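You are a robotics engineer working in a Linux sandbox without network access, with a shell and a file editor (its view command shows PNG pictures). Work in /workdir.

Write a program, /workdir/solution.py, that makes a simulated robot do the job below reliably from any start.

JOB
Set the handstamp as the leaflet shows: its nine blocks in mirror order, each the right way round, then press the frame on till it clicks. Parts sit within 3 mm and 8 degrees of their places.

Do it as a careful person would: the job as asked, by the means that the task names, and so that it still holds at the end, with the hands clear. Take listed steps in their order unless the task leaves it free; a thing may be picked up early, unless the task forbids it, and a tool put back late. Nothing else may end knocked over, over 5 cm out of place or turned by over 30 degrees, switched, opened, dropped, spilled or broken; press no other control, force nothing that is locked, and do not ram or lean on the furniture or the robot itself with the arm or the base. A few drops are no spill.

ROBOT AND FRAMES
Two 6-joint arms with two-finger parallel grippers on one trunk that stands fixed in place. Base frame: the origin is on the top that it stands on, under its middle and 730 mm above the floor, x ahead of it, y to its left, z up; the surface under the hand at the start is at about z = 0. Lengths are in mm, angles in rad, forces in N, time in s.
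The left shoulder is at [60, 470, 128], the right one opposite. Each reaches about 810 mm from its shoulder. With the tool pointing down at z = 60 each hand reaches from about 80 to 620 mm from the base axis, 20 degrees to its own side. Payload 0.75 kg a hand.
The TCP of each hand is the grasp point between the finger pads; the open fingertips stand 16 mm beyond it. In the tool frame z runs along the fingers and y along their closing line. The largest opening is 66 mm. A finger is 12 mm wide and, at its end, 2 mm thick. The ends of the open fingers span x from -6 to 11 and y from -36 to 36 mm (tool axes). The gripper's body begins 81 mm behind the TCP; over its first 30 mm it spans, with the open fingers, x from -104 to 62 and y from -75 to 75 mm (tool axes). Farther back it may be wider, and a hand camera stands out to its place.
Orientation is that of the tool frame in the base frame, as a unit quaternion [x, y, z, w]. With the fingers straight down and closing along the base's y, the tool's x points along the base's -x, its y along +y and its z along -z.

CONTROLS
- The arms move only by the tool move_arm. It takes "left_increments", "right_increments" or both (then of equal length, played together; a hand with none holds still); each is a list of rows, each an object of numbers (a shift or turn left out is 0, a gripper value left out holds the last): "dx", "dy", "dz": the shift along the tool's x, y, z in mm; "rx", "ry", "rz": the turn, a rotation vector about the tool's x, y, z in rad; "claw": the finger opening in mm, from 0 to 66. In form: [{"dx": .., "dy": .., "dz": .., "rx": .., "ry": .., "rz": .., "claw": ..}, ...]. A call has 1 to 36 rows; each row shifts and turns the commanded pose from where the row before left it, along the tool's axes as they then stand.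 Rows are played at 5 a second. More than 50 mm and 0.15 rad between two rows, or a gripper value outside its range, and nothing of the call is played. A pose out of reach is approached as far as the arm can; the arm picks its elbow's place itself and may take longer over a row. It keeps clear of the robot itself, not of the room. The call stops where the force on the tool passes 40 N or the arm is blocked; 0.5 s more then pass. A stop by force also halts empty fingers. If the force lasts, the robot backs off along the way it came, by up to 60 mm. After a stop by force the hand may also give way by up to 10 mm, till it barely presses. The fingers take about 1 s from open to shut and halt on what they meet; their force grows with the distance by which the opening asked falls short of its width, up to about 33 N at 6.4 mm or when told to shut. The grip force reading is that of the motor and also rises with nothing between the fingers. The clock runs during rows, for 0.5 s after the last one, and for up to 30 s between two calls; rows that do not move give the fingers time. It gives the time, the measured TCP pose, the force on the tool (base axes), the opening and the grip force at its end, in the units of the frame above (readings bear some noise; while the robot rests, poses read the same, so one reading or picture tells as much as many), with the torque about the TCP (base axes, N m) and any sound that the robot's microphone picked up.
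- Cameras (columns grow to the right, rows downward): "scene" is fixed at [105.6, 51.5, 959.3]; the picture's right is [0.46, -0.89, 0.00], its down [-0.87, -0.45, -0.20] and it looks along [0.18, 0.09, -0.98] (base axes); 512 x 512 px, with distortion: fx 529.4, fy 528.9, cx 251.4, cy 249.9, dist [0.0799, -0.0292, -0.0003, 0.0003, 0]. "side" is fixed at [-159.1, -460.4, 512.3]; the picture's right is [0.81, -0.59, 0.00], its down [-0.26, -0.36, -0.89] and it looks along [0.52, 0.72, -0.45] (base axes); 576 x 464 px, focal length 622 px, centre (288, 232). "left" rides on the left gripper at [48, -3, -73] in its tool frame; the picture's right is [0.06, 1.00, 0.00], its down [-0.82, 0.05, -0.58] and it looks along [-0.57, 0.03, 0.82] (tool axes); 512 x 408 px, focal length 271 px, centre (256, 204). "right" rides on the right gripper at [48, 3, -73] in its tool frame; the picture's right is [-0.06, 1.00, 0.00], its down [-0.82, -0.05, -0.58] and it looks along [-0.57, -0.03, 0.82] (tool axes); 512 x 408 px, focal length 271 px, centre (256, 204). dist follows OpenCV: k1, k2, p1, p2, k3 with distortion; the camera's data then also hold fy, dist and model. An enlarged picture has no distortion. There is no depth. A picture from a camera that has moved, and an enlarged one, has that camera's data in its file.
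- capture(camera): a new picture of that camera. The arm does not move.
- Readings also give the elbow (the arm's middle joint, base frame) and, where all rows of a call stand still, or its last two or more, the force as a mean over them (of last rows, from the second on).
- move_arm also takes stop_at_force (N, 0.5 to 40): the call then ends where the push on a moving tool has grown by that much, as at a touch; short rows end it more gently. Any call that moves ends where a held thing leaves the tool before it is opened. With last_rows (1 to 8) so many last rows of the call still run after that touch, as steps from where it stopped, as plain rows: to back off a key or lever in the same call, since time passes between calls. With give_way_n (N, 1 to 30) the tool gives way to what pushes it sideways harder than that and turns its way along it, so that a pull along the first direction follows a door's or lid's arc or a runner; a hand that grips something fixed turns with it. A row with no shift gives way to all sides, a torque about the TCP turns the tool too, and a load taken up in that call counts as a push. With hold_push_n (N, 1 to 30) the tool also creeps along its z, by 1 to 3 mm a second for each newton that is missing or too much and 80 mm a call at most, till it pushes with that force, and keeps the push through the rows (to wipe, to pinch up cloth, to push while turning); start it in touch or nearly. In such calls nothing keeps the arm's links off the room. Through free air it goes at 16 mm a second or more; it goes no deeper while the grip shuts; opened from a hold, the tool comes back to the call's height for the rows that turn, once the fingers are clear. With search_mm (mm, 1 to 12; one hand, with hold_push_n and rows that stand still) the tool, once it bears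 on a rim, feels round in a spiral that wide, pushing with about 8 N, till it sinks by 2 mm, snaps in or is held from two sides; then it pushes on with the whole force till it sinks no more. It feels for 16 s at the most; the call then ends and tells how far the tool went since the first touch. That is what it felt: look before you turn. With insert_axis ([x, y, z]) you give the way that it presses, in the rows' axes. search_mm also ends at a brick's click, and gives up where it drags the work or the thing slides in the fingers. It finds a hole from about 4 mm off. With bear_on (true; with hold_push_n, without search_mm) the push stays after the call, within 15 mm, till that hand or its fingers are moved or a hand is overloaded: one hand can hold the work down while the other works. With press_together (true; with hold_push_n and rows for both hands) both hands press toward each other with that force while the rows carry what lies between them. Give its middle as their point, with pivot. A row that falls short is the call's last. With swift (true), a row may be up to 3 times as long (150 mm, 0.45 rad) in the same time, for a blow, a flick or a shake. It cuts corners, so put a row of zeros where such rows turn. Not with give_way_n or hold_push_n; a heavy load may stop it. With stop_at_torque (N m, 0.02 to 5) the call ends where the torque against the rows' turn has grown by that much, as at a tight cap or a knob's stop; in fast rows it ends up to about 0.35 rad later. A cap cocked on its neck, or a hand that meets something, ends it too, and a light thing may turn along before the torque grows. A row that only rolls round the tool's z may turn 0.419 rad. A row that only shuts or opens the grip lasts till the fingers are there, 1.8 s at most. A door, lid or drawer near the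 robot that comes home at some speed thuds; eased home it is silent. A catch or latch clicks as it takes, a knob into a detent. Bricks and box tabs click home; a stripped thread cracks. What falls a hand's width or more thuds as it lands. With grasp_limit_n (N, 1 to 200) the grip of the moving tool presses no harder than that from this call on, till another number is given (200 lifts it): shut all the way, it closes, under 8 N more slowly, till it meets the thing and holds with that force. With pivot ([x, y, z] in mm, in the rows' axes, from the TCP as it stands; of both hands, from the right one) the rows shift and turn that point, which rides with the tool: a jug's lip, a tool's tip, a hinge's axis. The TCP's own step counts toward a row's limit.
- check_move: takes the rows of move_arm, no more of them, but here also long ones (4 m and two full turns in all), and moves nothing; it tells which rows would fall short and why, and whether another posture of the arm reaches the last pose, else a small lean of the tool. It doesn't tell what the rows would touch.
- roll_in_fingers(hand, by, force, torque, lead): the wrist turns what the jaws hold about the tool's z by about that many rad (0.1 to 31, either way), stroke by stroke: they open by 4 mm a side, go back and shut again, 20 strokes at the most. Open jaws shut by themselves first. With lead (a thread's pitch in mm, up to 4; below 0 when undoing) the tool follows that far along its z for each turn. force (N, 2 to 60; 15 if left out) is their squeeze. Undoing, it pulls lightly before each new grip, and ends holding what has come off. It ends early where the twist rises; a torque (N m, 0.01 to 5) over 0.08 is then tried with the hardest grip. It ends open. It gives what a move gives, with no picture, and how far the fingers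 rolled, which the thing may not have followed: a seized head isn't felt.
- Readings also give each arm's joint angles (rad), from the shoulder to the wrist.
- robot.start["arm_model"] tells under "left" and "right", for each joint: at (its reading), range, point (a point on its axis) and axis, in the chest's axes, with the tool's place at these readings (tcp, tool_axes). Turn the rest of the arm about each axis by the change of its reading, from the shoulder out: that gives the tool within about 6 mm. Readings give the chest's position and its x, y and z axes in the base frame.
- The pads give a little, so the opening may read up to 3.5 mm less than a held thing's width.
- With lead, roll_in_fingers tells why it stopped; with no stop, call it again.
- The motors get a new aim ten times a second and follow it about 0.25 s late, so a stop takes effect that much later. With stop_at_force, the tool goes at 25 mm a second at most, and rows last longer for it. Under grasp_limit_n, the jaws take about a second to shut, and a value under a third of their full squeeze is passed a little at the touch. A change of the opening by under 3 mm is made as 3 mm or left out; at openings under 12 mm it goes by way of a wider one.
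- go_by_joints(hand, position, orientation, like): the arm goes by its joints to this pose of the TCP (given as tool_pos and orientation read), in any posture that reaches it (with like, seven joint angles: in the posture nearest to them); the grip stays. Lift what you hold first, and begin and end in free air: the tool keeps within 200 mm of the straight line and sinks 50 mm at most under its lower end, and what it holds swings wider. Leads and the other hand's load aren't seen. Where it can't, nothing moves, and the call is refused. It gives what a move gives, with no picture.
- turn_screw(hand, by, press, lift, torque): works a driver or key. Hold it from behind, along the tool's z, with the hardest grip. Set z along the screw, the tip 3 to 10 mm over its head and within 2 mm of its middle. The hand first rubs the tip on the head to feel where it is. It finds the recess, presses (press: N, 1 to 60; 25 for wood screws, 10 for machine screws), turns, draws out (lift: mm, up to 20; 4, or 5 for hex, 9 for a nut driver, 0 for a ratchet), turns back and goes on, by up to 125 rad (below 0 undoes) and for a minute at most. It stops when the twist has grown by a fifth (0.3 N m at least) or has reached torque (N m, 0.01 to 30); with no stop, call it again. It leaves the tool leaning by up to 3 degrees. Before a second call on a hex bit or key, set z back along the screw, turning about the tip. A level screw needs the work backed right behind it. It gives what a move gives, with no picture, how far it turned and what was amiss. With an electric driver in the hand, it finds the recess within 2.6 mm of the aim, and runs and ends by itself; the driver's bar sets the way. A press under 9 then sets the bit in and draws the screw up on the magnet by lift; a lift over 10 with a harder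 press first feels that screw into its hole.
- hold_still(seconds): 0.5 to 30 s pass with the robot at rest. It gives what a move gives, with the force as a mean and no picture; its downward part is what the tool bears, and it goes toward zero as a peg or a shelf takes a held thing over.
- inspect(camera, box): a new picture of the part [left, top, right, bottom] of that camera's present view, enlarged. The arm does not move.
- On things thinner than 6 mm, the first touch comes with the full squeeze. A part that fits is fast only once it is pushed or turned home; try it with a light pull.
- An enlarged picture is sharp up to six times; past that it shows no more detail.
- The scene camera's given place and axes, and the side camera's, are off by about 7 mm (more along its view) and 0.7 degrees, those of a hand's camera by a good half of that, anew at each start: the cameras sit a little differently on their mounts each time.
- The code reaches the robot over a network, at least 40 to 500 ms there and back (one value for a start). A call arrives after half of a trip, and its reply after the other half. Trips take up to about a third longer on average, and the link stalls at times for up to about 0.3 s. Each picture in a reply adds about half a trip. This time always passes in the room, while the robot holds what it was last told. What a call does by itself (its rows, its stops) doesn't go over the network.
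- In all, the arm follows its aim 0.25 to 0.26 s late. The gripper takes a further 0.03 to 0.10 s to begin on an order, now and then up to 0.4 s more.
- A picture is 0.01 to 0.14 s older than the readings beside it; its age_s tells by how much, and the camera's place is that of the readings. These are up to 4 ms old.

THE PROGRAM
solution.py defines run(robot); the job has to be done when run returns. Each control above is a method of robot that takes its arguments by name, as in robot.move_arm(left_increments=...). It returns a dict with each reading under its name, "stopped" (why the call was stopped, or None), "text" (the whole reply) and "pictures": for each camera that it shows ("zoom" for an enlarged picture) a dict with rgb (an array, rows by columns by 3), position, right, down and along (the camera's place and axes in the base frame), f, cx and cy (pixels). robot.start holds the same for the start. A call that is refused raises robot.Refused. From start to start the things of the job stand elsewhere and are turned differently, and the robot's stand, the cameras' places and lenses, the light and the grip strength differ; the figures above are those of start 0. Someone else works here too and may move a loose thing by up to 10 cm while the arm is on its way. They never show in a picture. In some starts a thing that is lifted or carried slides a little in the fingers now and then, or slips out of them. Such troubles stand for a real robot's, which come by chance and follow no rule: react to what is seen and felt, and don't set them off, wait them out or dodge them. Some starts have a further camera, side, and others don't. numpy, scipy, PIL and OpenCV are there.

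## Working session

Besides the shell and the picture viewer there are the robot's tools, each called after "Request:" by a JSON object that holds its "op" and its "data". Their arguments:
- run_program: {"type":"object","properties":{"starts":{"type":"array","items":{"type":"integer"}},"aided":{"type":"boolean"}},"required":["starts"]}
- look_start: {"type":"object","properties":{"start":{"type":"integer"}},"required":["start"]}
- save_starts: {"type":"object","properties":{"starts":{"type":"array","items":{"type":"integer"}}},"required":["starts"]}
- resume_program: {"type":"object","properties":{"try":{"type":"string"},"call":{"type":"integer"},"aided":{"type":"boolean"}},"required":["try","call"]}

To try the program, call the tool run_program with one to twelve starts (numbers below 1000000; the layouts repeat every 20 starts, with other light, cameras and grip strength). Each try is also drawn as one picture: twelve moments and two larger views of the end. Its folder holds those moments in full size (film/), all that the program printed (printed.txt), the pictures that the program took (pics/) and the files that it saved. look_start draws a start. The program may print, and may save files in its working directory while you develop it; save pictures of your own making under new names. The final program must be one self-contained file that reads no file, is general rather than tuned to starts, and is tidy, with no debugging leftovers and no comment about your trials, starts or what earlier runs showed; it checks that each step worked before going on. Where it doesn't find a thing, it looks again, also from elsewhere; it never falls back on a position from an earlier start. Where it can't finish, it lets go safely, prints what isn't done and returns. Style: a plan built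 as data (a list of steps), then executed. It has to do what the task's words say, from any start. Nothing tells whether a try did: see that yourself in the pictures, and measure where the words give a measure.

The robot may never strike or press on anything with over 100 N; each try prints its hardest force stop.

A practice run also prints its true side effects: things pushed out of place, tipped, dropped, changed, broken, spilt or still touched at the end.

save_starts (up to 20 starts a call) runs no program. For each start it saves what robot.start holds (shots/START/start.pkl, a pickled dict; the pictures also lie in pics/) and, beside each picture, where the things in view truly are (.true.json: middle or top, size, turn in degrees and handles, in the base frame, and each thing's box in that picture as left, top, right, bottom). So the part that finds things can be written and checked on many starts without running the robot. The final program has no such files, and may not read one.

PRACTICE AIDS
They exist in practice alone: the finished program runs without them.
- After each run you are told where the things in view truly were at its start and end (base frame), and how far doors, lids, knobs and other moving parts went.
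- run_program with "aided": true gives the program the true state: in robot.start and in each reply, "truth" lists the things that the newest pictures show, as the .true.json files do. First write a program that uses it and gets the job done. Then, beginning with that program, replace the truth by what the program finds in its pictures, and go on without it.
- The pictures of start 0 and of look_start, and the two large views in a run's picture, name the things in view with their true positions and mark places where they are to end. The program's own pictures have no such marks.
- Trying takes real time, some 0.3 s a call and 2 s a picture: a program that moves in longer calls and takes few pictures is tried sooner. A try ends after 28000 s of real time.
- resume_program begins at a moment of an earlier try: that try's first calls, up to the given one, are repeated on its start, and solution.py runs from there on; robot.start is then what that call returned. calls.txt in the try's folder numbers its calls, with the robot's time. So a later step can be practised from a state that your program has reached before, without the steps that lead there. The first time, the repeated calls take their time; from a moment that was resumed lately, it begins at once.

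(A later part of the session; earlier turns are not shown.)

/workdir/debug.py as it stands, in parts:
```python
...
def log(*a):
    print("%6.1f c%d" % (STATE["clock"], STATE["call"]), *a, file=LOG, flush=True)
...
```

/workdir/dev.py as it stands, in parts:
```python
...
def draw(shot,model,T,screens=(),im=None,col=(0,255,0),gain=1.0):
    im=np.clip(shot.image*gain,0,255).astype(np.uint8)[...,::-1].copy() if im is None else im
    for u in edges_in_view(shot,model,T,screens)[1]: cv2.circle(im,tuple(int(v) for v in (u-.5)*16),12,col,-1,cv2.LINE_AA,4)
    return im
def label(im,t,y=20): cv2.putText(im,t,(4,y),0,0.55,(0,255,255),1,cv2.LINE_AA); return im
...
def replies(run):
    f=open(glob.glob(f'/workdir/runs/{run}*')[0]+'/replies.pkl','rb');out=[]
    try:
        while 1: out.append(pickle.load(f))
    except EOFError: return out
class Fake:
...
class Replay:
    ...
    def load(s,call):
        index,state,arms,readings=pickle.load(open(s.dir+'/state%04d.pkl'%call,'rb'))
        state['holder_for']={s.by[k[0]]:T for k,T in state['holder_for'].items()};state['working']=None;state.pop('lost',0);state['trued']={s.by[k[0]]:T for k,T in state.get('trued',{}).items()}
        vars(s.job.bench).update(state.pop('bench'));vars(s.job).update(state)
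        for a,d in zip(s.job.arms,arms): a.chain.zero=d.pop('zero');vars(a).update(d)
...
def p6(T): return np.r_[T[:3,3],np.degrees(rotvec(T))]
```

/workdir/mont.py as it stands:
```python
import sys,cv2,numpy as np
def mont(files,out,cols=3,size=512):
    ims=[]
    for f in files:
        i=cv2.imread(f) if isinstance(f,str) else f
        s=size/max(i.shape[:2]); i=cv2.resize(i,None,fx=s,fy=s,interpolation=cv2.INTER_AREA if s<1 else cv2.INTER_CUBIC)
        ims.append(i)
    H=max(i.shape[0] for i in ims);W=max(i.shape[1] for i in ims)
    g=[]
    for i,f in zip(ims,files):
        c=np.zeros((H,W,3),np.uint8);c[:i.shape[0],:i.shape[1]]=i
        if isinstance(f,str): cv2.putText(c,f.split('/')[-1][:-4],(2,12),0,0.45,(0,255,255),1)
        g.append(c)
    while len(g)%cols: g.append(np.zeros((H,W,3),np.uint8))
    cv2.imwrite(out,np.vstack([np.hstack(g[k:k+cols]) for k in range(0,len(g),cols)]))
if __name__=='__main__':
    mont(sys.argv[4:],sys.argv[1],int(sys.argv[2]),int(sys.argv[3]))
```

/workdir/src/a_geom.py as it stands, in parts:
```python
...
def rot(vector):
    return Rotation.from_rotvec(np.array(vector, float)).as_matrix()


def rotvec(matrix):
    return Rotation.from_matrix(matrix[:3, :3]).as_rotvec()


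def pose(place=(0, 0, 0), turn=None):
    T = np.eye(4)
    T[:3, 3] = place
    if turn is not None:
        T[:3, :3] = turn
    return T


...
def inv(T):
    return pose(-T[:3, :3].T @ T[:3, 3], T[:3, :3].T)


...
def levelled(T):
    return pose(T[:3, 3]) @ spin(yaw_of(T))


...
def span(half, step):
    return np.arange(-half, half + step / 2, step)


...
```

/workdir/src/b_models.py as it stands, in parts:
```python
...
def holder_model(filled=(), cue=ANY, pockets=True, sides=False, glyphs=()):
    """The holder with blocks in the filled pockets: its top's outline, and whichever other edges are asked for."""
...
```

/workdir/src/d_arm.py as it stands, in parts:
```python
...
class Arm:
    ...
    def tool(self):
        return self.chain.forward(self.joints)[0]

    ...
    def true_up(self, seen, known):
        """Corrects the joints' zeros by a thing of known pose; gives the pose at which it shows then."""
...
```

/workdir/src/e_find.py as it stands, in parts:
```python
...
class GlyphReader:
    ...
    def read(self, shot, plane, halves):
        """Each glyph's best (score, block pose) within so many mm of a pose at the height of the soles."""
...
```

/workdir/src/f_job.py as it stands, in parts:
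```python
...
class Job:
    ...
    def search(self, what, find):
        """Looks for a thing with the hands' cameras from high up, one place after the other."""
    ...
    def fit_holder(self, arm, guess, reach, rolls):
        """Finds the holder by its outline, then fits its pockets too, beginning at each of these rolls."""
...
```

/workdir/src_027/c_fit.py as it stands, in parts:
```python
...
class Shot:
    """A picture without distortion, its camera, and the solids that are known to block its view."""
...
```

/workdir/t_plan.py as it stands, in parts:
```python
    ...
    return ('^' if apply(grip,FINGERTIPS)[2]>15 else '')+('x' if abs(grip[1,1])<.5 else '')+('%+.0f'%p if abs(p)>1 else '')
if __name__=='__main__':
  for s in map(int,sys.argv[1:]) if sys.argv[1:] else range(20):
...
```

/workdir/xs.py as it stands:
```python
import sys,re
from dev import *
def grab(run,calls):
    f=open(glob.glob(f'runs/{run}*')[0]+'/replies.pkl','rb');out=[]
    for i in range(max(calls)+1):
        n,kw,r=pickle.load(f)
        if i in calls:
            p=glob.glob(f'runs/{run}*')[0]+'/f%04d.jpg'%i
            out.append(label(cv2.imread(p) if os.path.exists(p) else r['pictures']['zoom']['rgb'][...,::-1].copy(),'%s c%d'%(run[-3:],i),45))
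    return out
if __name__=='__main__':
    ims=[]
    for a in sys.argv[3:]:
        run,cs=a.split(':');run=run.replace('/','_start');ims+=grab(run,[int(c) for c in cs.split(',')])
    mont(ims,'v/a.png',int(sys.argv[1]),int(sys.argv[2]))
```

Request:
{"op": "run_program", "data": {"starts": [100,101,102,105], "aided": true}}

```text
start 100: the program ran to its end; ended at 150 s after 166 calls; force stops 0; side effects: none; picture: runs/028_start100/film.png
truly, at the start (base frame, mm): letter m block middle [384.0, 278.0, 23.0], turned 3.0 degrees; letter i block middle [321.0, -3.0, 23.0], turned -73.0 degrees; letter n block middle [274.0, -56.0, 23.0], turned -176.0 degrees; letter t block middle [255.0, 295.0, 23.0], turned -99.0 degrees; figure four block middle [320.0, -115.0, 23.0], turned -79.0 degrees; figure seven block middle [255.0, 240.0, 23.0], turned -84.0 degrees; figure two block middle [334.0, 323.0, 23.0], turned 41.0 degrees; figure three block middle [331.0, 243.0, 23.0], turned -54.0 degrees; figure eight block middle [255.0, -115.0, 23.0], turned -87.0 degrees; retaining frame middle [420.0, 35.0, 15.0], turned -114.0 degrees; type holder middle [270.0, 90.0, 40.0], turned -90.0 degrees; letter k block middle [320.0, -170.0, 23.0], turned -96.0 degrees; figure six block middle [255.0, -170.0, 23.0], turned -83.0 degrees; type board middle [330.0, 90.0, 27.0], turned -90.0 degrees; letter a block middle [255.0, 350.0, 23.0], turned -76.0 degrees; handstamp leaflet middle [614.0, 106.0, 133.0], turned -93.0 degrees
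truly, at the end (base frame, mm): letter m block middle [384.0, 278.0, 23.0], turned 3.0 degrees; letter i block middle [321.0, -3.0, 23.0], turned -73.0 degrees; letter n block middle [274.0, -56.0, 23.0], turned -176.0 degrees; letter t block middle [255.0, 295.0, 23.0], turned -99.0 degrees; figure four block middle [320.0, -115.0, 23.0], turned -79.0 degrees; figure seven block middle [255.0, 240.0, 23.0], turned -84.0 degrees; figure two block middle [334.0, 323.0, 23.0], turned 41.0 degrees; figure three block middle [331.0, 243.0, 23.0], turned -54.0 degrees; figure eight block middle [255.0, -115.0, 23.0], turned -87.0 degrees; retaining frame middle [420.0, 35.0, 15.0], turned -114.0 degrees; letter a block middle [255.0, 350.0, 23.0], turned -76.0 degrees; letter k block middle [320.0, -170.0, 23.0], turned -96.0 degrees; figure six block middle [255.0, -170.0, 23.0], turned -83.0 degrees; type holder middle [270.0, 90.0, 40.0], turned -90.0 degrees
find the holder with each hand: the right camera does not find the holder
find the holder with each hand: the right camera does not find the holder
find the holder with each hand: the right camera does not find the holder
find the holder with each hand: the right camera does not find the holder
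find the holder with each hand: the right camera does not find the holder
Not done: find the holder with each hand; set block M; set block I; set block N; set block T; set block 4; end

start 101: the program ran to its end; ended at 526 s after 350 calls; force stops 0; side effects: none; picture: runs/028_start101/film.png
truly, at the start (base frame, mm): letter m block middle [407.0, 123.0, 23.0], turned -130.0 degrees; letter i block middle [336.0, -175.0, 23.0], turned -161.0 degrees; letter n block middle [271.0, -187.0, 23.0], turned -31.0 degrees; letter t block middle [255.0, 145.0, 23.0], turned -99.0 degrees; figure four block middle [322.0, -229.0, 23.0], turned -10.0 degrees; figure seven block middle [279.0, 60.0, 23.0], turned 12.0 degrees; figure two block middle [320.0, 200.0, 23.0], turned -80.0 degrees; figure three block middle [342.0, 52.0, 23.0], turned 175.0 degrees; figure eight block middle [248.0, -245.0, 23.0], turned 171.0 degrees; retaining frame middle [397.0, -133.0, 15.0], turned 94.0 degrees; letter k block middle [320.0, -320.0, 23.0], turned -96.0 degrees; figure six block middle [255.0, -320.0, 23.0], turned -83.0 degrees; type holder middle [270.0, -60.0, 40.0], turned -90.0 degrees; letter a block middle [255.0, 200.0, 23.0], turned -76.0 degrees; type board middle [330.0, -60.0, 27.0], turned -90.0 degrees; handstamp leaflet middle [589.0, -163.0, 133.0], turned -90.0 degrees
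truly, at the end (base frame, mm): letter m block middle [269.0, -124.0, 64.0], turned -90.0 degrees; letter i block middle [301.0, -92.0, 23.0], turned 43.0 degrees; letter n block middle [271.0, -187.0, 23.0], turned -31.0 degrees; letter t block middle [255.0, 145.0, 23.0], turned -99.0 degrees; figure four block middle [322.0, -229.0, 23.0], turned -10.0 degrees; figure seven block middle [279.0, 60.0, 23.0], turned 12.0 degrees; figure two block middle [320.0, 200.0, 23.0], turned -80.0 degrees; figure three block middle [342.0, 52.0, 23.0], turned 176.0 degrees; figure eight block middle [248.0, -245.0, 23.0], turned 171.0 degrees; retaining frame middle [397.0, -133.0, 15.0], turned 94.0 degrees; letter k block middle [320.0, -320.0, 23.0], turned -96.0 degrees; figure six block middle [255.0, -320.0, 23.0], turned -83.0 degrees; letter a block middle [255.0, 200.0, 23.0], turned -76.0 degrees; tasting tray middle [345.0, 785.0, 14.0], turned -90.0 degrees; handstamp leaflet middle [589.0, -163.0, 133.0], turned -90.0 degrees
set block M: test drop
set block I: test drop
set block I: the part is not where it was
set block I: the part is not where it was
set block I: the part is not where it was
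set block I: the part is not where it was
Not done: set block I; set block N; set block T; set block 4; end

start 102: the program ran to its end; ended at 1187 s after 933 calls; force stops 0; side effects: none; picture: runs/028_start102/film.png
truly, at the start (base frame, mm): letter m block middle [282.0, 252.0, 23.0], turned -74.0 degrees; letter i block middle [257.0, -76.0, 23.0], turned -5.0 degrees; letter n block middle [210.0, -134.0, 23.0], turned 164.0 degrees; letter t block middle [205.0, 245.0, 23.0], turned -99.0 degrees; figure four block middle [270.0, -165.0, 23.0], turned -79.0 degrees; figure seven block middle [200.0, 170.0, 23.0], turned 91.0 degrees; figure two block middle [270.0, 300.0, 23.0], turned -80.0 degrees; figure three block middle [270.0, 190.0, 23.0], turned -8.0 degrees; figure eight block middle [205.0, -165.0, 23.0], turned -87.0 degrees; retaining frame middle [328.0, -31.0, 15.0], turned 90.0 degrees; type holder middle [220.0, 40.0, 40.0], turned -90.0 degrees; letter k block middle [270.0, -220.0, 23.0], turned -96.0 degrees; handstamp leaflet middle [556.0, -36.0, 133.0], turned -84.0 degrees; type board middle [280.0, 40.0, 27.0], turned -90.0 degrees; letter a block middle [205.0, 300.0, 23.0], turned -76.0 degrees; figure six block middle [205.0, -220.0, 23.0], turned -83.0 degrees
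truly, at the end (base frame, mm): letter m block middle [220.0, -24.0, 64.0], turned -90.0 degrees; letter i block middle [220.0, -9.0, 64.0], turned 90.0 degrees; letter n block middle [105.0, 14.0, 9.0], turned -146.0 degrees; letter t block middle [205.0, 245.0, 23.0], turned -99.0 degrees; figure four block middle [270.0, -165.0, 23.0], turned -79.0 degrees; figure seven block middle [200.0, 170.0, 23.0], turned 91.0 degrees; figure two block middle [270.0, 300.0, 23.0], turned -80.0 degrees; figure three block middle [270.0, 190.0, 23.0], turned -8.0 degrees; figure eight block middle [205.0, -165.0, 23.0], turned -87.0 degrees; retaining frame middle [328.0, -31.0, 15.0], turned 90.0 degrees; letter a block middle [205.0, 300.0, 23.0], turned -76.0 degrees; letter k block middle [270.0, -220.0, 23.0], turned -96.0 degrees; figure six block middle [205.0, -220.0, 23.0], turned -83.0 degrees
set block M: test drop
set block M: the part is not where it was
set block M: a place is out of reach
set block I: test drop
set block N: test drop
set block N: the part is not where it was
set block N: the part is not where it was
set block N: the part is not where it was
set block N: the part is not where it was
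Not done: set block N; set block T; set block 4; end

start 105: the program ran to its end; ended at 693 s after 437 calls; force stops 0; side effects: none; picture: runs/028_start105/film.png
truly, at the start (base frame, mm): letter m block middle [304.0, 256.0, 23.0], turned 26.0 degrees; letter i block middle [270.0, -110.0, 23.0], turned -178.0 degrees; letter n block middle [224.0, -129.0, 23.0], turned 125.0 degrees; letter t block middle [211.0, 258.0, 23.0], turned -32.0 degrees; figure four block middle [298.0, -168.0, 23.0], turned 55.0 degrees; figure seven block middle [221.0, 187.0, 23.0], turned -57.0 degrees; figure two block middle [294.0, 318.0, 23.0], turned -151.0 degrees; figure three block middle [278.0, 92.0, 23.0], turned 171.0 degrees; figure eight block middle [245.0, -183.0, 23.0], turned 31.0 degrees; retaining frame middle [328.0, -42.0, 15.0], turned 89.0 degrees; type holder middle [220.0, 40.0, 40.0], turned -90.0 degrees; type board middle [280.0, 40.0, 27.0], turned -90.0 degrees; handstamp leaflet middle [530.0, -32.0, 133.0], turned -88.0 degrees; letter k block middle [270.0, -220.0, 23.0], turned -96.0 degrees; letter a block middle [205.0, 300.0, 23.0], turned -76.0 degrees; figure six block middle [205.0, -220.0, 23.0], turned -83.0 degrees
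truly, at the end (base frame, mm): letter m block middle [220.0, -25.0, 64.0], turned -90.0 degrees; letter i block middle [346.0, -212.0, 16.0], turned -24.0 degrees; letter n block middle [224.0, -129.0, 23.0], turned 125.0 degrees; letter t block middle [211.0, 258.0, 23.0], turned -32.0 degrees; figure four block middle [298.0, -168.0, 23.0], turned 55.0 degrees; figure seven block middle [221.0, 187.0, 23.0], turned -57.0 degrees; figure two block middle [294.0, 318.0, 23.0], turned -151.0 degrees; figure three block middle [278.0, 92.0, 23.0], turned 171.0 degrees; figure eight block middle [245.0, -183.0, 23.0], turned 31.0 degrees; retaining frame middle [328.0, -42.0, 15.0], turned 89.0 degrees; letter a block middle [205.0, 300.0, 23.0], turned -76.0 degrees; letter k block middle [270.0, -220.0, 23.0], turned -96.0 degrees; figure six block middle [205.0, -220.0, 23.0], turned -83.0 degrees
set block M: test drop
set block I: test drop
set block I: the part is not where it was
set block I: the part is not where it was
set block I: the part is not where it was
set block I: the part is not where it was
Not done: set block I; set block N; set block T; set block 4; end
```

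```bash
cd /workdir; head -40 runs/028_start100/log.txt | cut -c1-330
```

```text
   0.0 c0 > prepare
   5.8 c3   find_fingers (True, array([ 42.07,  -0.52, -68.95])) _fingers:1.00/0.00/114
  11.9 c6   find_fingers (True, array([ 52.53,  -0.16, -74.02])) _fingers:1.00/0.00/114
  11.9 c22   take_stock H [279.14  90.25 -89.63] seated  | A[262, 353, -75] 2[343, 326, 40] T[263, 297, -100] 3[340, 245, -55] 7[263, 242, -85] M[393, 280, 5] I[331, -3, -75] 8[265, -117, -85] 4[331, -116, -80] N[284, -57, 5] K[331, -172, -95] 6[265, -172, -80] | F [430.58  35.61  65.95] d_holder:1.00/0.00/283 nd_frame:0.94/0.00
  11.9 c22 > true_arms
  22.3 c27   fit_holder r 40 0.61 [ -0.71 -15.94   1.06   2.12   0.67   4.24] 
  27.8 c32   fit_holder r 40 0.65 [  1.47 -18.3   -1.64   1.99  -2.3    3.81] 
  32.6 c37   fit_holder r 40 0.52 [ -3.36 -14.34  -8.93   4.76  -7.39   2.97] 
  32.6 c37 SETBACK sight_holder the right camera does not find the holder 
  32.6 c37 > let_go
  40.5 c38 > prepare
  40.5 c54   take_stock H [279.12  90.24 -89.63] seated  | A[262, 353, -75] 2[343, 326, 40] T[263, 297, -100] 3[340, 245, -55] 7[263, 242, -85] M[393, 280, 5] I[331, -3, -75] 4[331, -116, -80] 8[265, -117, -85] N[284, -57, 5] K[331, -172, -95] 6[265, -172, -80] | F [430.59  35.62  65.95] d_holder:0.99/0.00/282 nd_frame:0.93/0.00
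  40.5 c54 > true_arms
  50.5 c59   fit_holder r 40 0.62 [ -1.26 -15.49  -0.08   2.45  -0.11   4.01] 
  55.7 c64   fit_holder r 40 0.67 [  1.61 -18.52  -2.86   2.39  -3.23   3.72] 
  60.3 c69   fit_holder r 40 0.51 [ -2.86 -14.47  -9.75   4.3   -7.49   2.9 ] 
  60.3 c69 SETBACK sight_holder the right camera does not find the holder 
  60.3 c69 > let_go
  68.3 c70 > prepare
  68.3 c86   take_stock H [279.13  90.25 -89.63] seated  | A[262, 353, -75] 2[343, 326, 40] T[263, 297, -100] 3[340, 245, -55] 7[263, 242, -85] M[393, 280, 5] I[331, -3, -75] 4[331, -116, -80] 8[265, -117, -85] N[284, -57, 5] K[331, -172, -95] 6[265, -172, -80] | F [430.58  35.61  65.94] d_holder:0.99/0.00/282 nd_frame:0.94/0.00
  68.3 c86 > true_arms
  78.1 c91   fit_holder r 40 0.62 [ -1.   -15.14   0.52   2.37   0.9    4.21] 
  83.1 c96   fit_holder r 40 0.64 [  1.73 -19.31   1.69   2.05   1.38   4.8 ] 
  87.7 c101   fit_holder r 40 0.21 [-23.21  16.14  11.2   11.36  -2.62   3.86] 
  87.7 c101 SETBACK sight_holder the right camera does not find the holder 
  87.7 c101 > let_go
  96.2 c102 > prepare
  96.2 c118   take_stock H [279.13  90.26 -89.64] seated  | A[262, 353, -75] 2[343, 326, 40] T[263, 297, -100] 3[340, 245, -55] 7[263, 242, -85] M[393, 280, 5] I[331, -3, -75] 8[265, -117, -85] 4[331, -116, -80] N[284, -57, 5] K[331, -172, -95] 6[265, -172, -80] | F [430.42  35.21  66.1 ] d_holder:0.99/0.00/282 nd_frame:0.90/0.0
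  96.2 c118 > true_arms
 105.7 c123   fit_holder r 40 0.62 [ -0.91 -15.75   1.     2.22   0.78   4.3 ] 
 110.6 c128   fit_holder r 40 0.63 [  1.89 -19.1    1.26   2.19   1.22   4.74] 
 115.3 c133   fit_holder r 40 0.51 [ -2.74 -14.53  -9.91   4.04  -7.46   2.93] 
 115.3 c133 SETBACK sight_holder the right camera does not find the holder 
 115.3 c133 > let_go
 123.2 c134 > prepare
 123.2 c150   take_stock H [279.13  90.26 -89.63] seated  | A[262, 353, -75] 2[343, 326, 40] T[263, 297, -100] 3[340, 245, -55] 7[263, 242, -85] M[393, 280, 5] I[331, -3, -75] 8[265, -117, -85] 4[331, -116, -80] N[284, -57, 5] K[331, -172, -95] 6[265, -172, -80] | F [430.58  35.62  65.94] d_holder:0.99/0.00/282 nd_frame:0.93/0.0
 123.2 c150 > true_arms
 133.1 c155   fit_holder r 40 0.61 [ -0.79 -15.47   0.78   2.3    0.8    4.27] 
 137.9 c160   fit_holder r 40 0.59 [ 11.57 -19.12   1.8    2.06   2.31   5.12] 
 142.4 c165   fit_holder r 40 0.51 [ -2.28 -14.72  -9.08   5.44  -7.92   2.92] 
```

```bash
cd /workdir; python3 xs.py 4 420 028/100:24,25,26,27,29,30,31,32,34,35,36,37; grep -h "fit_holder" runs/024*/log.txt runs/027*/log.txt | awk '{print $5,$6}' | sort | uniq -c | awk '{printf "%s:%s x%s  ",$2,$3,$1}'; cat t_roll.py
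```

```text
40:0.10 x3  40:0.11 x3  40:0.12 x4  40:0.13 x1  40:0.14 x2  40:0.40 x1  40:0.41 x1  40:0.73 x1  40:0.83 x1  40:0.87 x1  40:0.88 x3  40:0.89 x2  40:0.90 x6  40:0.91 x8  40:0.92 x4  40:0.93 x8  40:0.94 x5  40:0.95 x6  40:0.96 x1  8:0.52 x1  8:0.63 x1  8:0.64 x4  8:0.65 x1  8:0.66 x2  8:0.68 x3  8:0.69 x2  8:0.70 x1  8:0.71 x1  8:0.84 x2  8:0.85 x1  8:0.87 x3  8:0.88 x2  8:0.89 x5  8:0.90 x3  8:0.91 x4  8:0.92 x5  8:0.93 x9  8:0.94 x4  8:0.95 x3  8:0.97 x4  from dev import *
import re
# first along-view truing of each arm: chosen roll vs. what later pocket fits converge to
for d in sorted(glob.glob('runs/02[47]_*')):
    L=open(d+'/log.txt').read().split('\n');out=[]
    for s in 'rl':
        f=[l for l in L if f'fit_holder {s} 8' in l][0].split('fit_holder')[1].replace('[',' ').split()
        P=[re.search(r'H \[(.*?)\]',l).group(1).split() for l in L if f'sight_pocket {s} 0' in l]
        r=np.array([float(p[3]) for p in P])
        out.append('%s found %s roll %5.1f later %5.1f +-%.1f'%(s,f[2],float(f[6]),np.median(r),r.std()))
    print(d[-3:],' | '.join(out))
```

View /workdir/v/a.png

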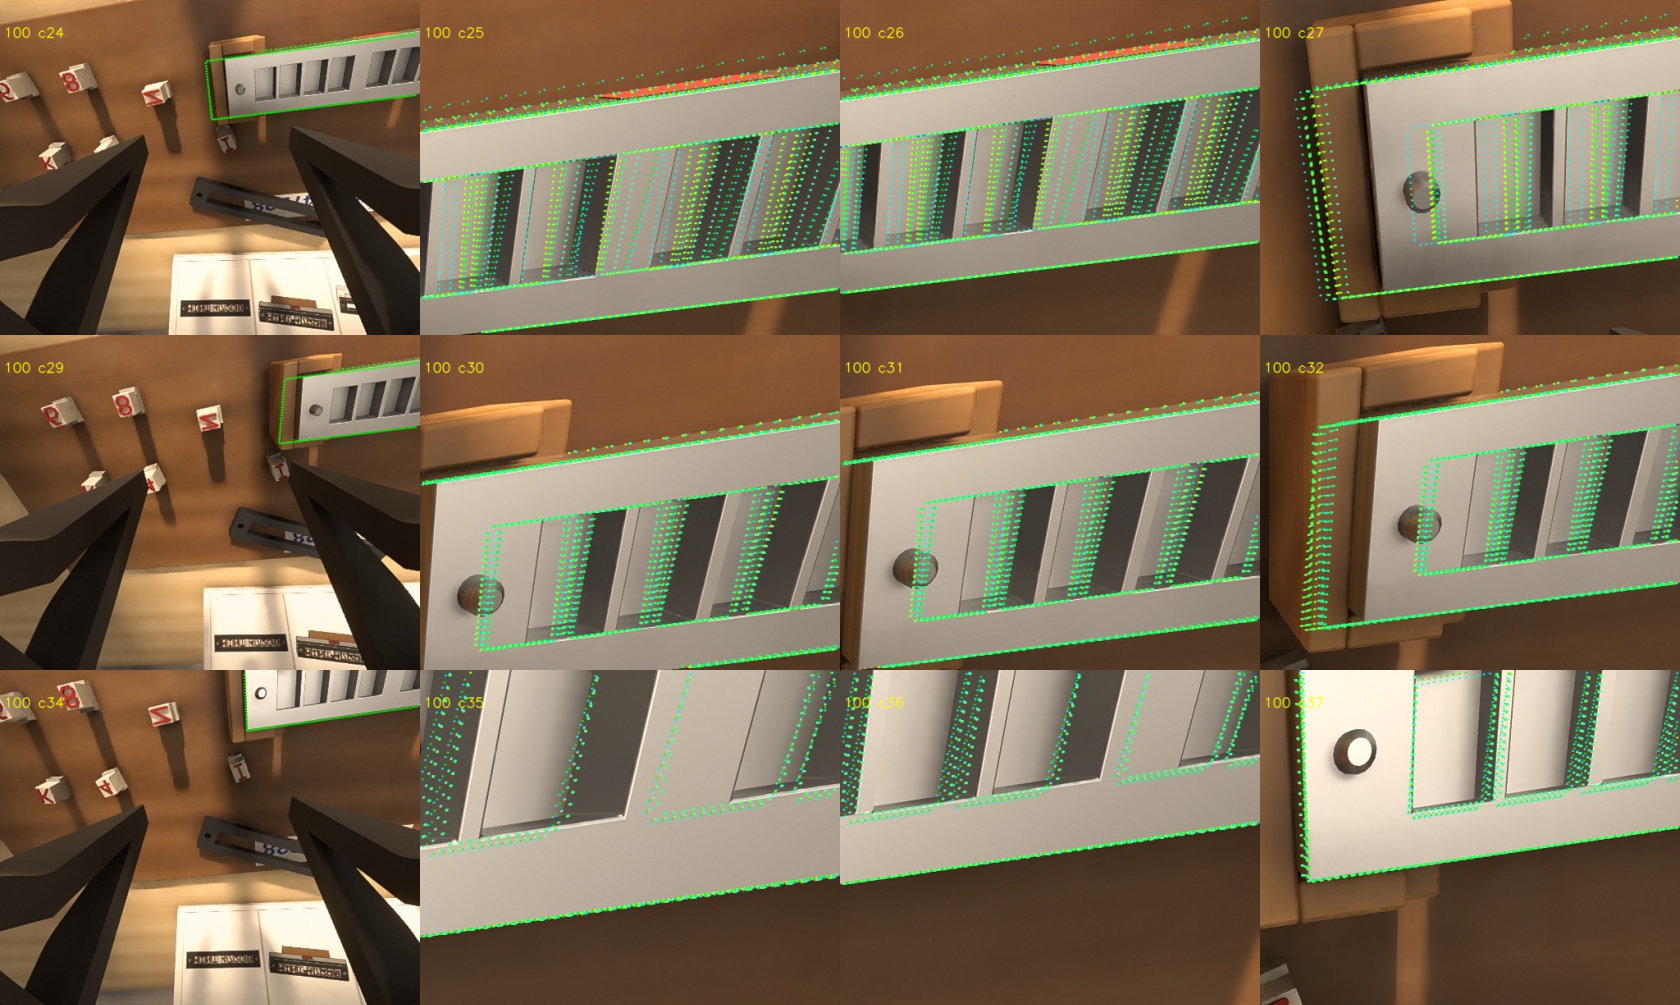

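```bash
cd /workdir; nproc; cat > t_h.py <<'EOF'
# cache of the first holder sightings of each run
from dev import *
import re
out=[]
for d in sorted(glob.glob('runs/02[4-9]_*')+glob.glob('runs/03*')):
    if not os.path.exists(d+'/state0000.pkl'): continue
    L=open(d+'/log.txt').read().split('\n');recs=[]
    for l in L:
        if '> set_block' in l or '> let_go' in l: break
        if '> true_arms' in l: c0=int(l.split()[1][1:])
        m=re.search(r'c(\d+) +fit_holder (\w) (\d+) ([\d.]+) \[(.*?)\]',l)
        if m: recs.append((int(m[1]),m[2],int(m[3]),float(m[4]),np.array(m[5].split(),float)))
    if not recs: continue
    f=open(d+'/replies.pkl','rb');R=[pickle.load(f) for i in range(recs[-1][0]+1)]
    later={}
    for s in 'rl':
        P=[re.search(r'H \[(.*?)\]',l).group(1).split() for l in L if f'sight_pocket {s} 0' in l]
        later[s]=np.median([float(p[3]) for p in P]) if P else np.nan
    st=pickle.load(open(d+'/state%04d.pkl'%c0,'rb'))
    views=[(s,reach,found,p,{k:v for k,v in R[c-4][2].items() if k!='pictures'},[R[k][2]['pictures']['zoom'] for k in range(c-3,c+1)]) for c,s,reach,found,p in recs]
    pickle.dump((R[0][2],st,views,later),open('hc/%s.pkl'%d[5:],'wb'))
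EOF
mkdir -p hc; python3 t_h.py; ls hc | wc -l; du -sh hc; cat > t_h2.py <<'EOF'
from dev import *
import multiprocessing,time
if os.path.exists('x_h.py'): exec(open('x_h.py').read())
def one(f):
    start,(index,state,arms,readings),views,later=pickle.load(open(f,'rb'))
    job=Job(Fake(start));by={a.side[0]:a for a in job.arms};vars(job.bench).update(state['bench'])
    for a,d in zip(job.arms,arms): a.mount=d['mount']
    out=[];holder={s:job.bench.holder for s in 'lr'};t=time.time();ims=[]
    for k,(s,reach,found,p,rd,pics) in enumerate(views):
        arm=by[s];job.link.readings=rd;it=iter(pics)
        arm.camera.take=lambda *a: Shot(next(it))
        seen=job.fit_holder(arm,holder[s],reach,span(0.15,0.025) if reach>10 else sorted(span(0.16,0.04),key=abs))
        q=p6(inv(holder[s])@seen.pose)
        out.append('%s%d %.2f>%.2f%s r%.0f'%(s,reach,found,seen.found,'!' if seen.found<.8 else '',q[3]))
        if seen.found<.8 or 'all' in sys.argv:
            for pic in pics:
                sh=Shot(pic);sh.pose=arm.tool@arm.mount;ims.append(label(draw(sh,holder_model(),seen.pose),'%s %s%d %.2f'%(f[-7:-4],s,reach,seen.found)))
        if k+1==len(views) or views[k+1][:2]!=(s,reach):
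            roll=rotvec(inv(levelled(seen.pose))@seen.pose)[0]*(reach>10)
            if reach<10: out[-1]+='(%.0f)'%(p[3]+later[s])
            holder[s]=arm.true_up(seen.pose@pose(turn=rot((-roll,0,0))),job.bench.holder)
    return f[3:6]+f[-8:-4]+' '+' | '.join(out)+' %.0fs'%(time.time()-t),ims
if __name__=='__main__':
    cv2.setNumThreads(1);ims=[]
    fs=[f for f in sorted(glob.glob('hc/*.pkl')) if len(sys.argv)<2 or any(a in f for a in sys.argv[1:])]
    with multiprocessing.Pool(os.cpu_count()) as P:
        for t,i in P.imap(one,fs): print(t,flush=True);ims+=i
    if ims: mont(ims[:24],'v/a.png',4,400)
EOF
rm -f x_h.py; OMP_NUM_THREADS=1 OPENBLAS_NUM_THREADS=1 python3 t_h2.py
```

```text
2
32
430M	hc
024t103 r40 0.93>0.93 r-2 | r8 0.68>0.68! r2 | r8 0.92>0.92 r4(2) | l40 0.90>0.90 r-2 | l8 0.66>0.66! r1 | l8 0.64>0.64! r1 | l8 0.94>0.94 r-0(0) 10s
024t104 r40 0.93>0.93 r3 | r8 0.71>0.93 r8 | r8 0.52>0.96 r6 | r8 0.64>0.97 r5(5) 5s
024t106 r40 0.94>0.94 r-1 | r8 0.93>0.93 r2(1) | l40 0.92>0.92 r-3 | l8 0.93>0.93 r-4(-2) 7s
024t117 r40 0.90>0.90 r-1 | r8 0.69>0.69! r2 | r8 0.64>0.64! r3 | r8 0.87>0.87 r0(1) | l40 0.91>0.91 r-3 | l8 0.93>0.93 r-2(-1) 9s
024t118 r40 0.92>0.92 r1 | r8 0.94>0.94 r4(5) | l40 0.91>0.91 r-5 | l8 0.89>0.89 r-4(-3) 7s
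024t119 r40 0.92>0.92 r-3 | r8 0.93>0.93 r-1(0) | l40 0.94>0.94 r-4 | l8 0.92>0.92 r-1(-2) 7s
024t129 r40 0.90>0.90 r-3 | r8 0.89>0.89 r-6(-2) | l40 0.91>0.91 r-2 | l8 0.94>0.94 r-3(-3) 7s
024t130 r40 0.90>0.90 r-0 | r8 0.93>0.93 r1(2) | l40 0.95>0.95 r-1 | l8 0.97>0.97 r4(2) 7s
024t131 r40 0.83>0.83 r0 | r8 0.69>0.69! r1 | r8 0.65>0.65! r3 | r8 0.93>0.93 r-0(1) | l40 0.93>0.93 r-5 | l8 0.91>0.91 r-7(-4) 9s
024t135 r40 0.91>0.91 r-4 | r8 0.92>0.92 r-5(-3) | l40 0.88>0.88 r-1 | l8 0.95>0.95 r0(1) 7s
025t104 r40 0.93>0.93 r3 | r8 0.74>0.74! r6 | r8 0.96>0.96 r5(7) | l40 0.94>0.94 r1 | l8 0.98>0.98 r3(nan) 7s
025t109 r40 0.90>0.90 r-2 | r8 0.84>0.84 r-2(nan) | l40 0.89>0.89 r-3 | l8 0.88>0.88 r-1(nan) 7s
025t117 r40 0.94>0.94 r-1 | r8 0.71>0.71! r3 | r8 0.67>0.67! r1 | r8 0.91>0.91 r-0(2) | l40 0.94>0.94 r-3 | l8 0.92>0.92 r-2(-0) 8s
025t130 r40 0.91>0.91 r-0 | r8 0.93>0.93 r4(nan) | l40 0.93>0.93 r-1 | l8 0.95>0.95 r4(nan) 7s
026t109 r40 0.89>0.89 r-2 | r8 0.87>0.87 r-4(nan) | l40 0.91>0.91 r-3 | l8 0.89>0.89 r-0(-0) 7s
026t130 r40 0.89>0.89 r-0 | r8 0.91>0.91 r5(nan) | l40 0.92>0.92 r-0 | l8 0.92>0.92 r1(2) 7s
027t140 r40 0.88>0.88 r2 | r8 0.95>0.95 r5(7) | l40 0.89>0.89 r-7 | l8 0.90>0.90 r-7(-5) 7s
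027t141 r40 0.91>0.91 r-1 | r8 0.68>0.68! r1 | r8 0.93>0.93 r2(1) | l40 0.96>0.96 r-5 | l8 0.89>0.89 r-5(-4) 8s
027t142 r40 0.93>0.93 r-2 | r8 0.87>0.87 r-4(-1) | l40 0.95>0.95 r3 | l8 0.97>0.97 r7(6) 8s
027t143 r40 0.94>0.94 r-1 | r8 0.94>0.94 r2(2) | l40 0.95>0.95 r-2 | l8 0.91>0.91 r0(1) 8s
027t144 r40 0.93>0.93 r2 | r8 0.92>0.92 r4(10) | l40 0.95>0.95 r0 | l8 0.97>0.97 r2(2) 7s
027t145 r40 0.90>0.90 r-0 | r8 0.88>0.88 r1(1) | l40 0.95>0.95 r-5 | l8 0.89>0.89 r-6(-7) 7s
027t146 r40 0.91>0.91 r-1 | r8 0.90>0.90 r5(2) | l40 0.90>0.90 r-2 | l8 0.91>0.91 r-2(-2) 7s
027t147 r40 0.89>0.89 r0 | r8 0.70>0.70! r5 | r8 0.63>0.63! r6 | r8 0.89>0.89 r1(2) | l40 0.94>0.94 r-2 | l8 0.91>0.91 r-2(-1) 9s
027t148 r40 0.93>0.93 r-4 | r8 0.87>0.87 r2(1) | l40 0.87>0.87 r-2 | l8 0.90>0.90 r-3(-2) 7s
027t149 r40 0.88>0.88 r-2 | r8 0.66>0.66! r2 | r8 0.85>0.85 r-0(-0) | l40 0.91>0.91 r-2 | l8 0.88>0.88 r-2(-1) 8s
027t150 r40 0.95>0.95 r-1 | r8 0.93>0.93 r3(2) | l40 0.93>0.93 r-1 | l8 0.92>0.92 r1(1) 7s
027t151 r40 0.91>0.91 r-2 | r8 0.68>0.68! r1 | r8 0.64>0.64! r1 | r8 0.95>0.95 r3(0) | l40 0.92>0.92 r-6 | l8 0.84>0.84 r-6(-3) 9s
028t100 r40 0.61>0.61! r2 | r40 0.65>0.65! r2 | r40 0.52>0.52! r5 7s
028t101 r40 0.92>0.92 r-1 | r8 0.92>0.92 r3(2) | l40 0.96>0.96 r-5 | l8 0.91>0.91 r-4(nan) 7s
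028t102 r40 0.92>0.92 r-2 | r8 0.86>0.86 r3(nan) | l40 0.93>0.93 r3 | l8 0.93>0.93 r5(5) 7s
028t105 r40 0.91>0.91 r-1 | r8 0.89>0.89 r5(nan) | l40 0.87>0.87 r-5 | l8 0.90>0.90 r-8(-6) 6s
```

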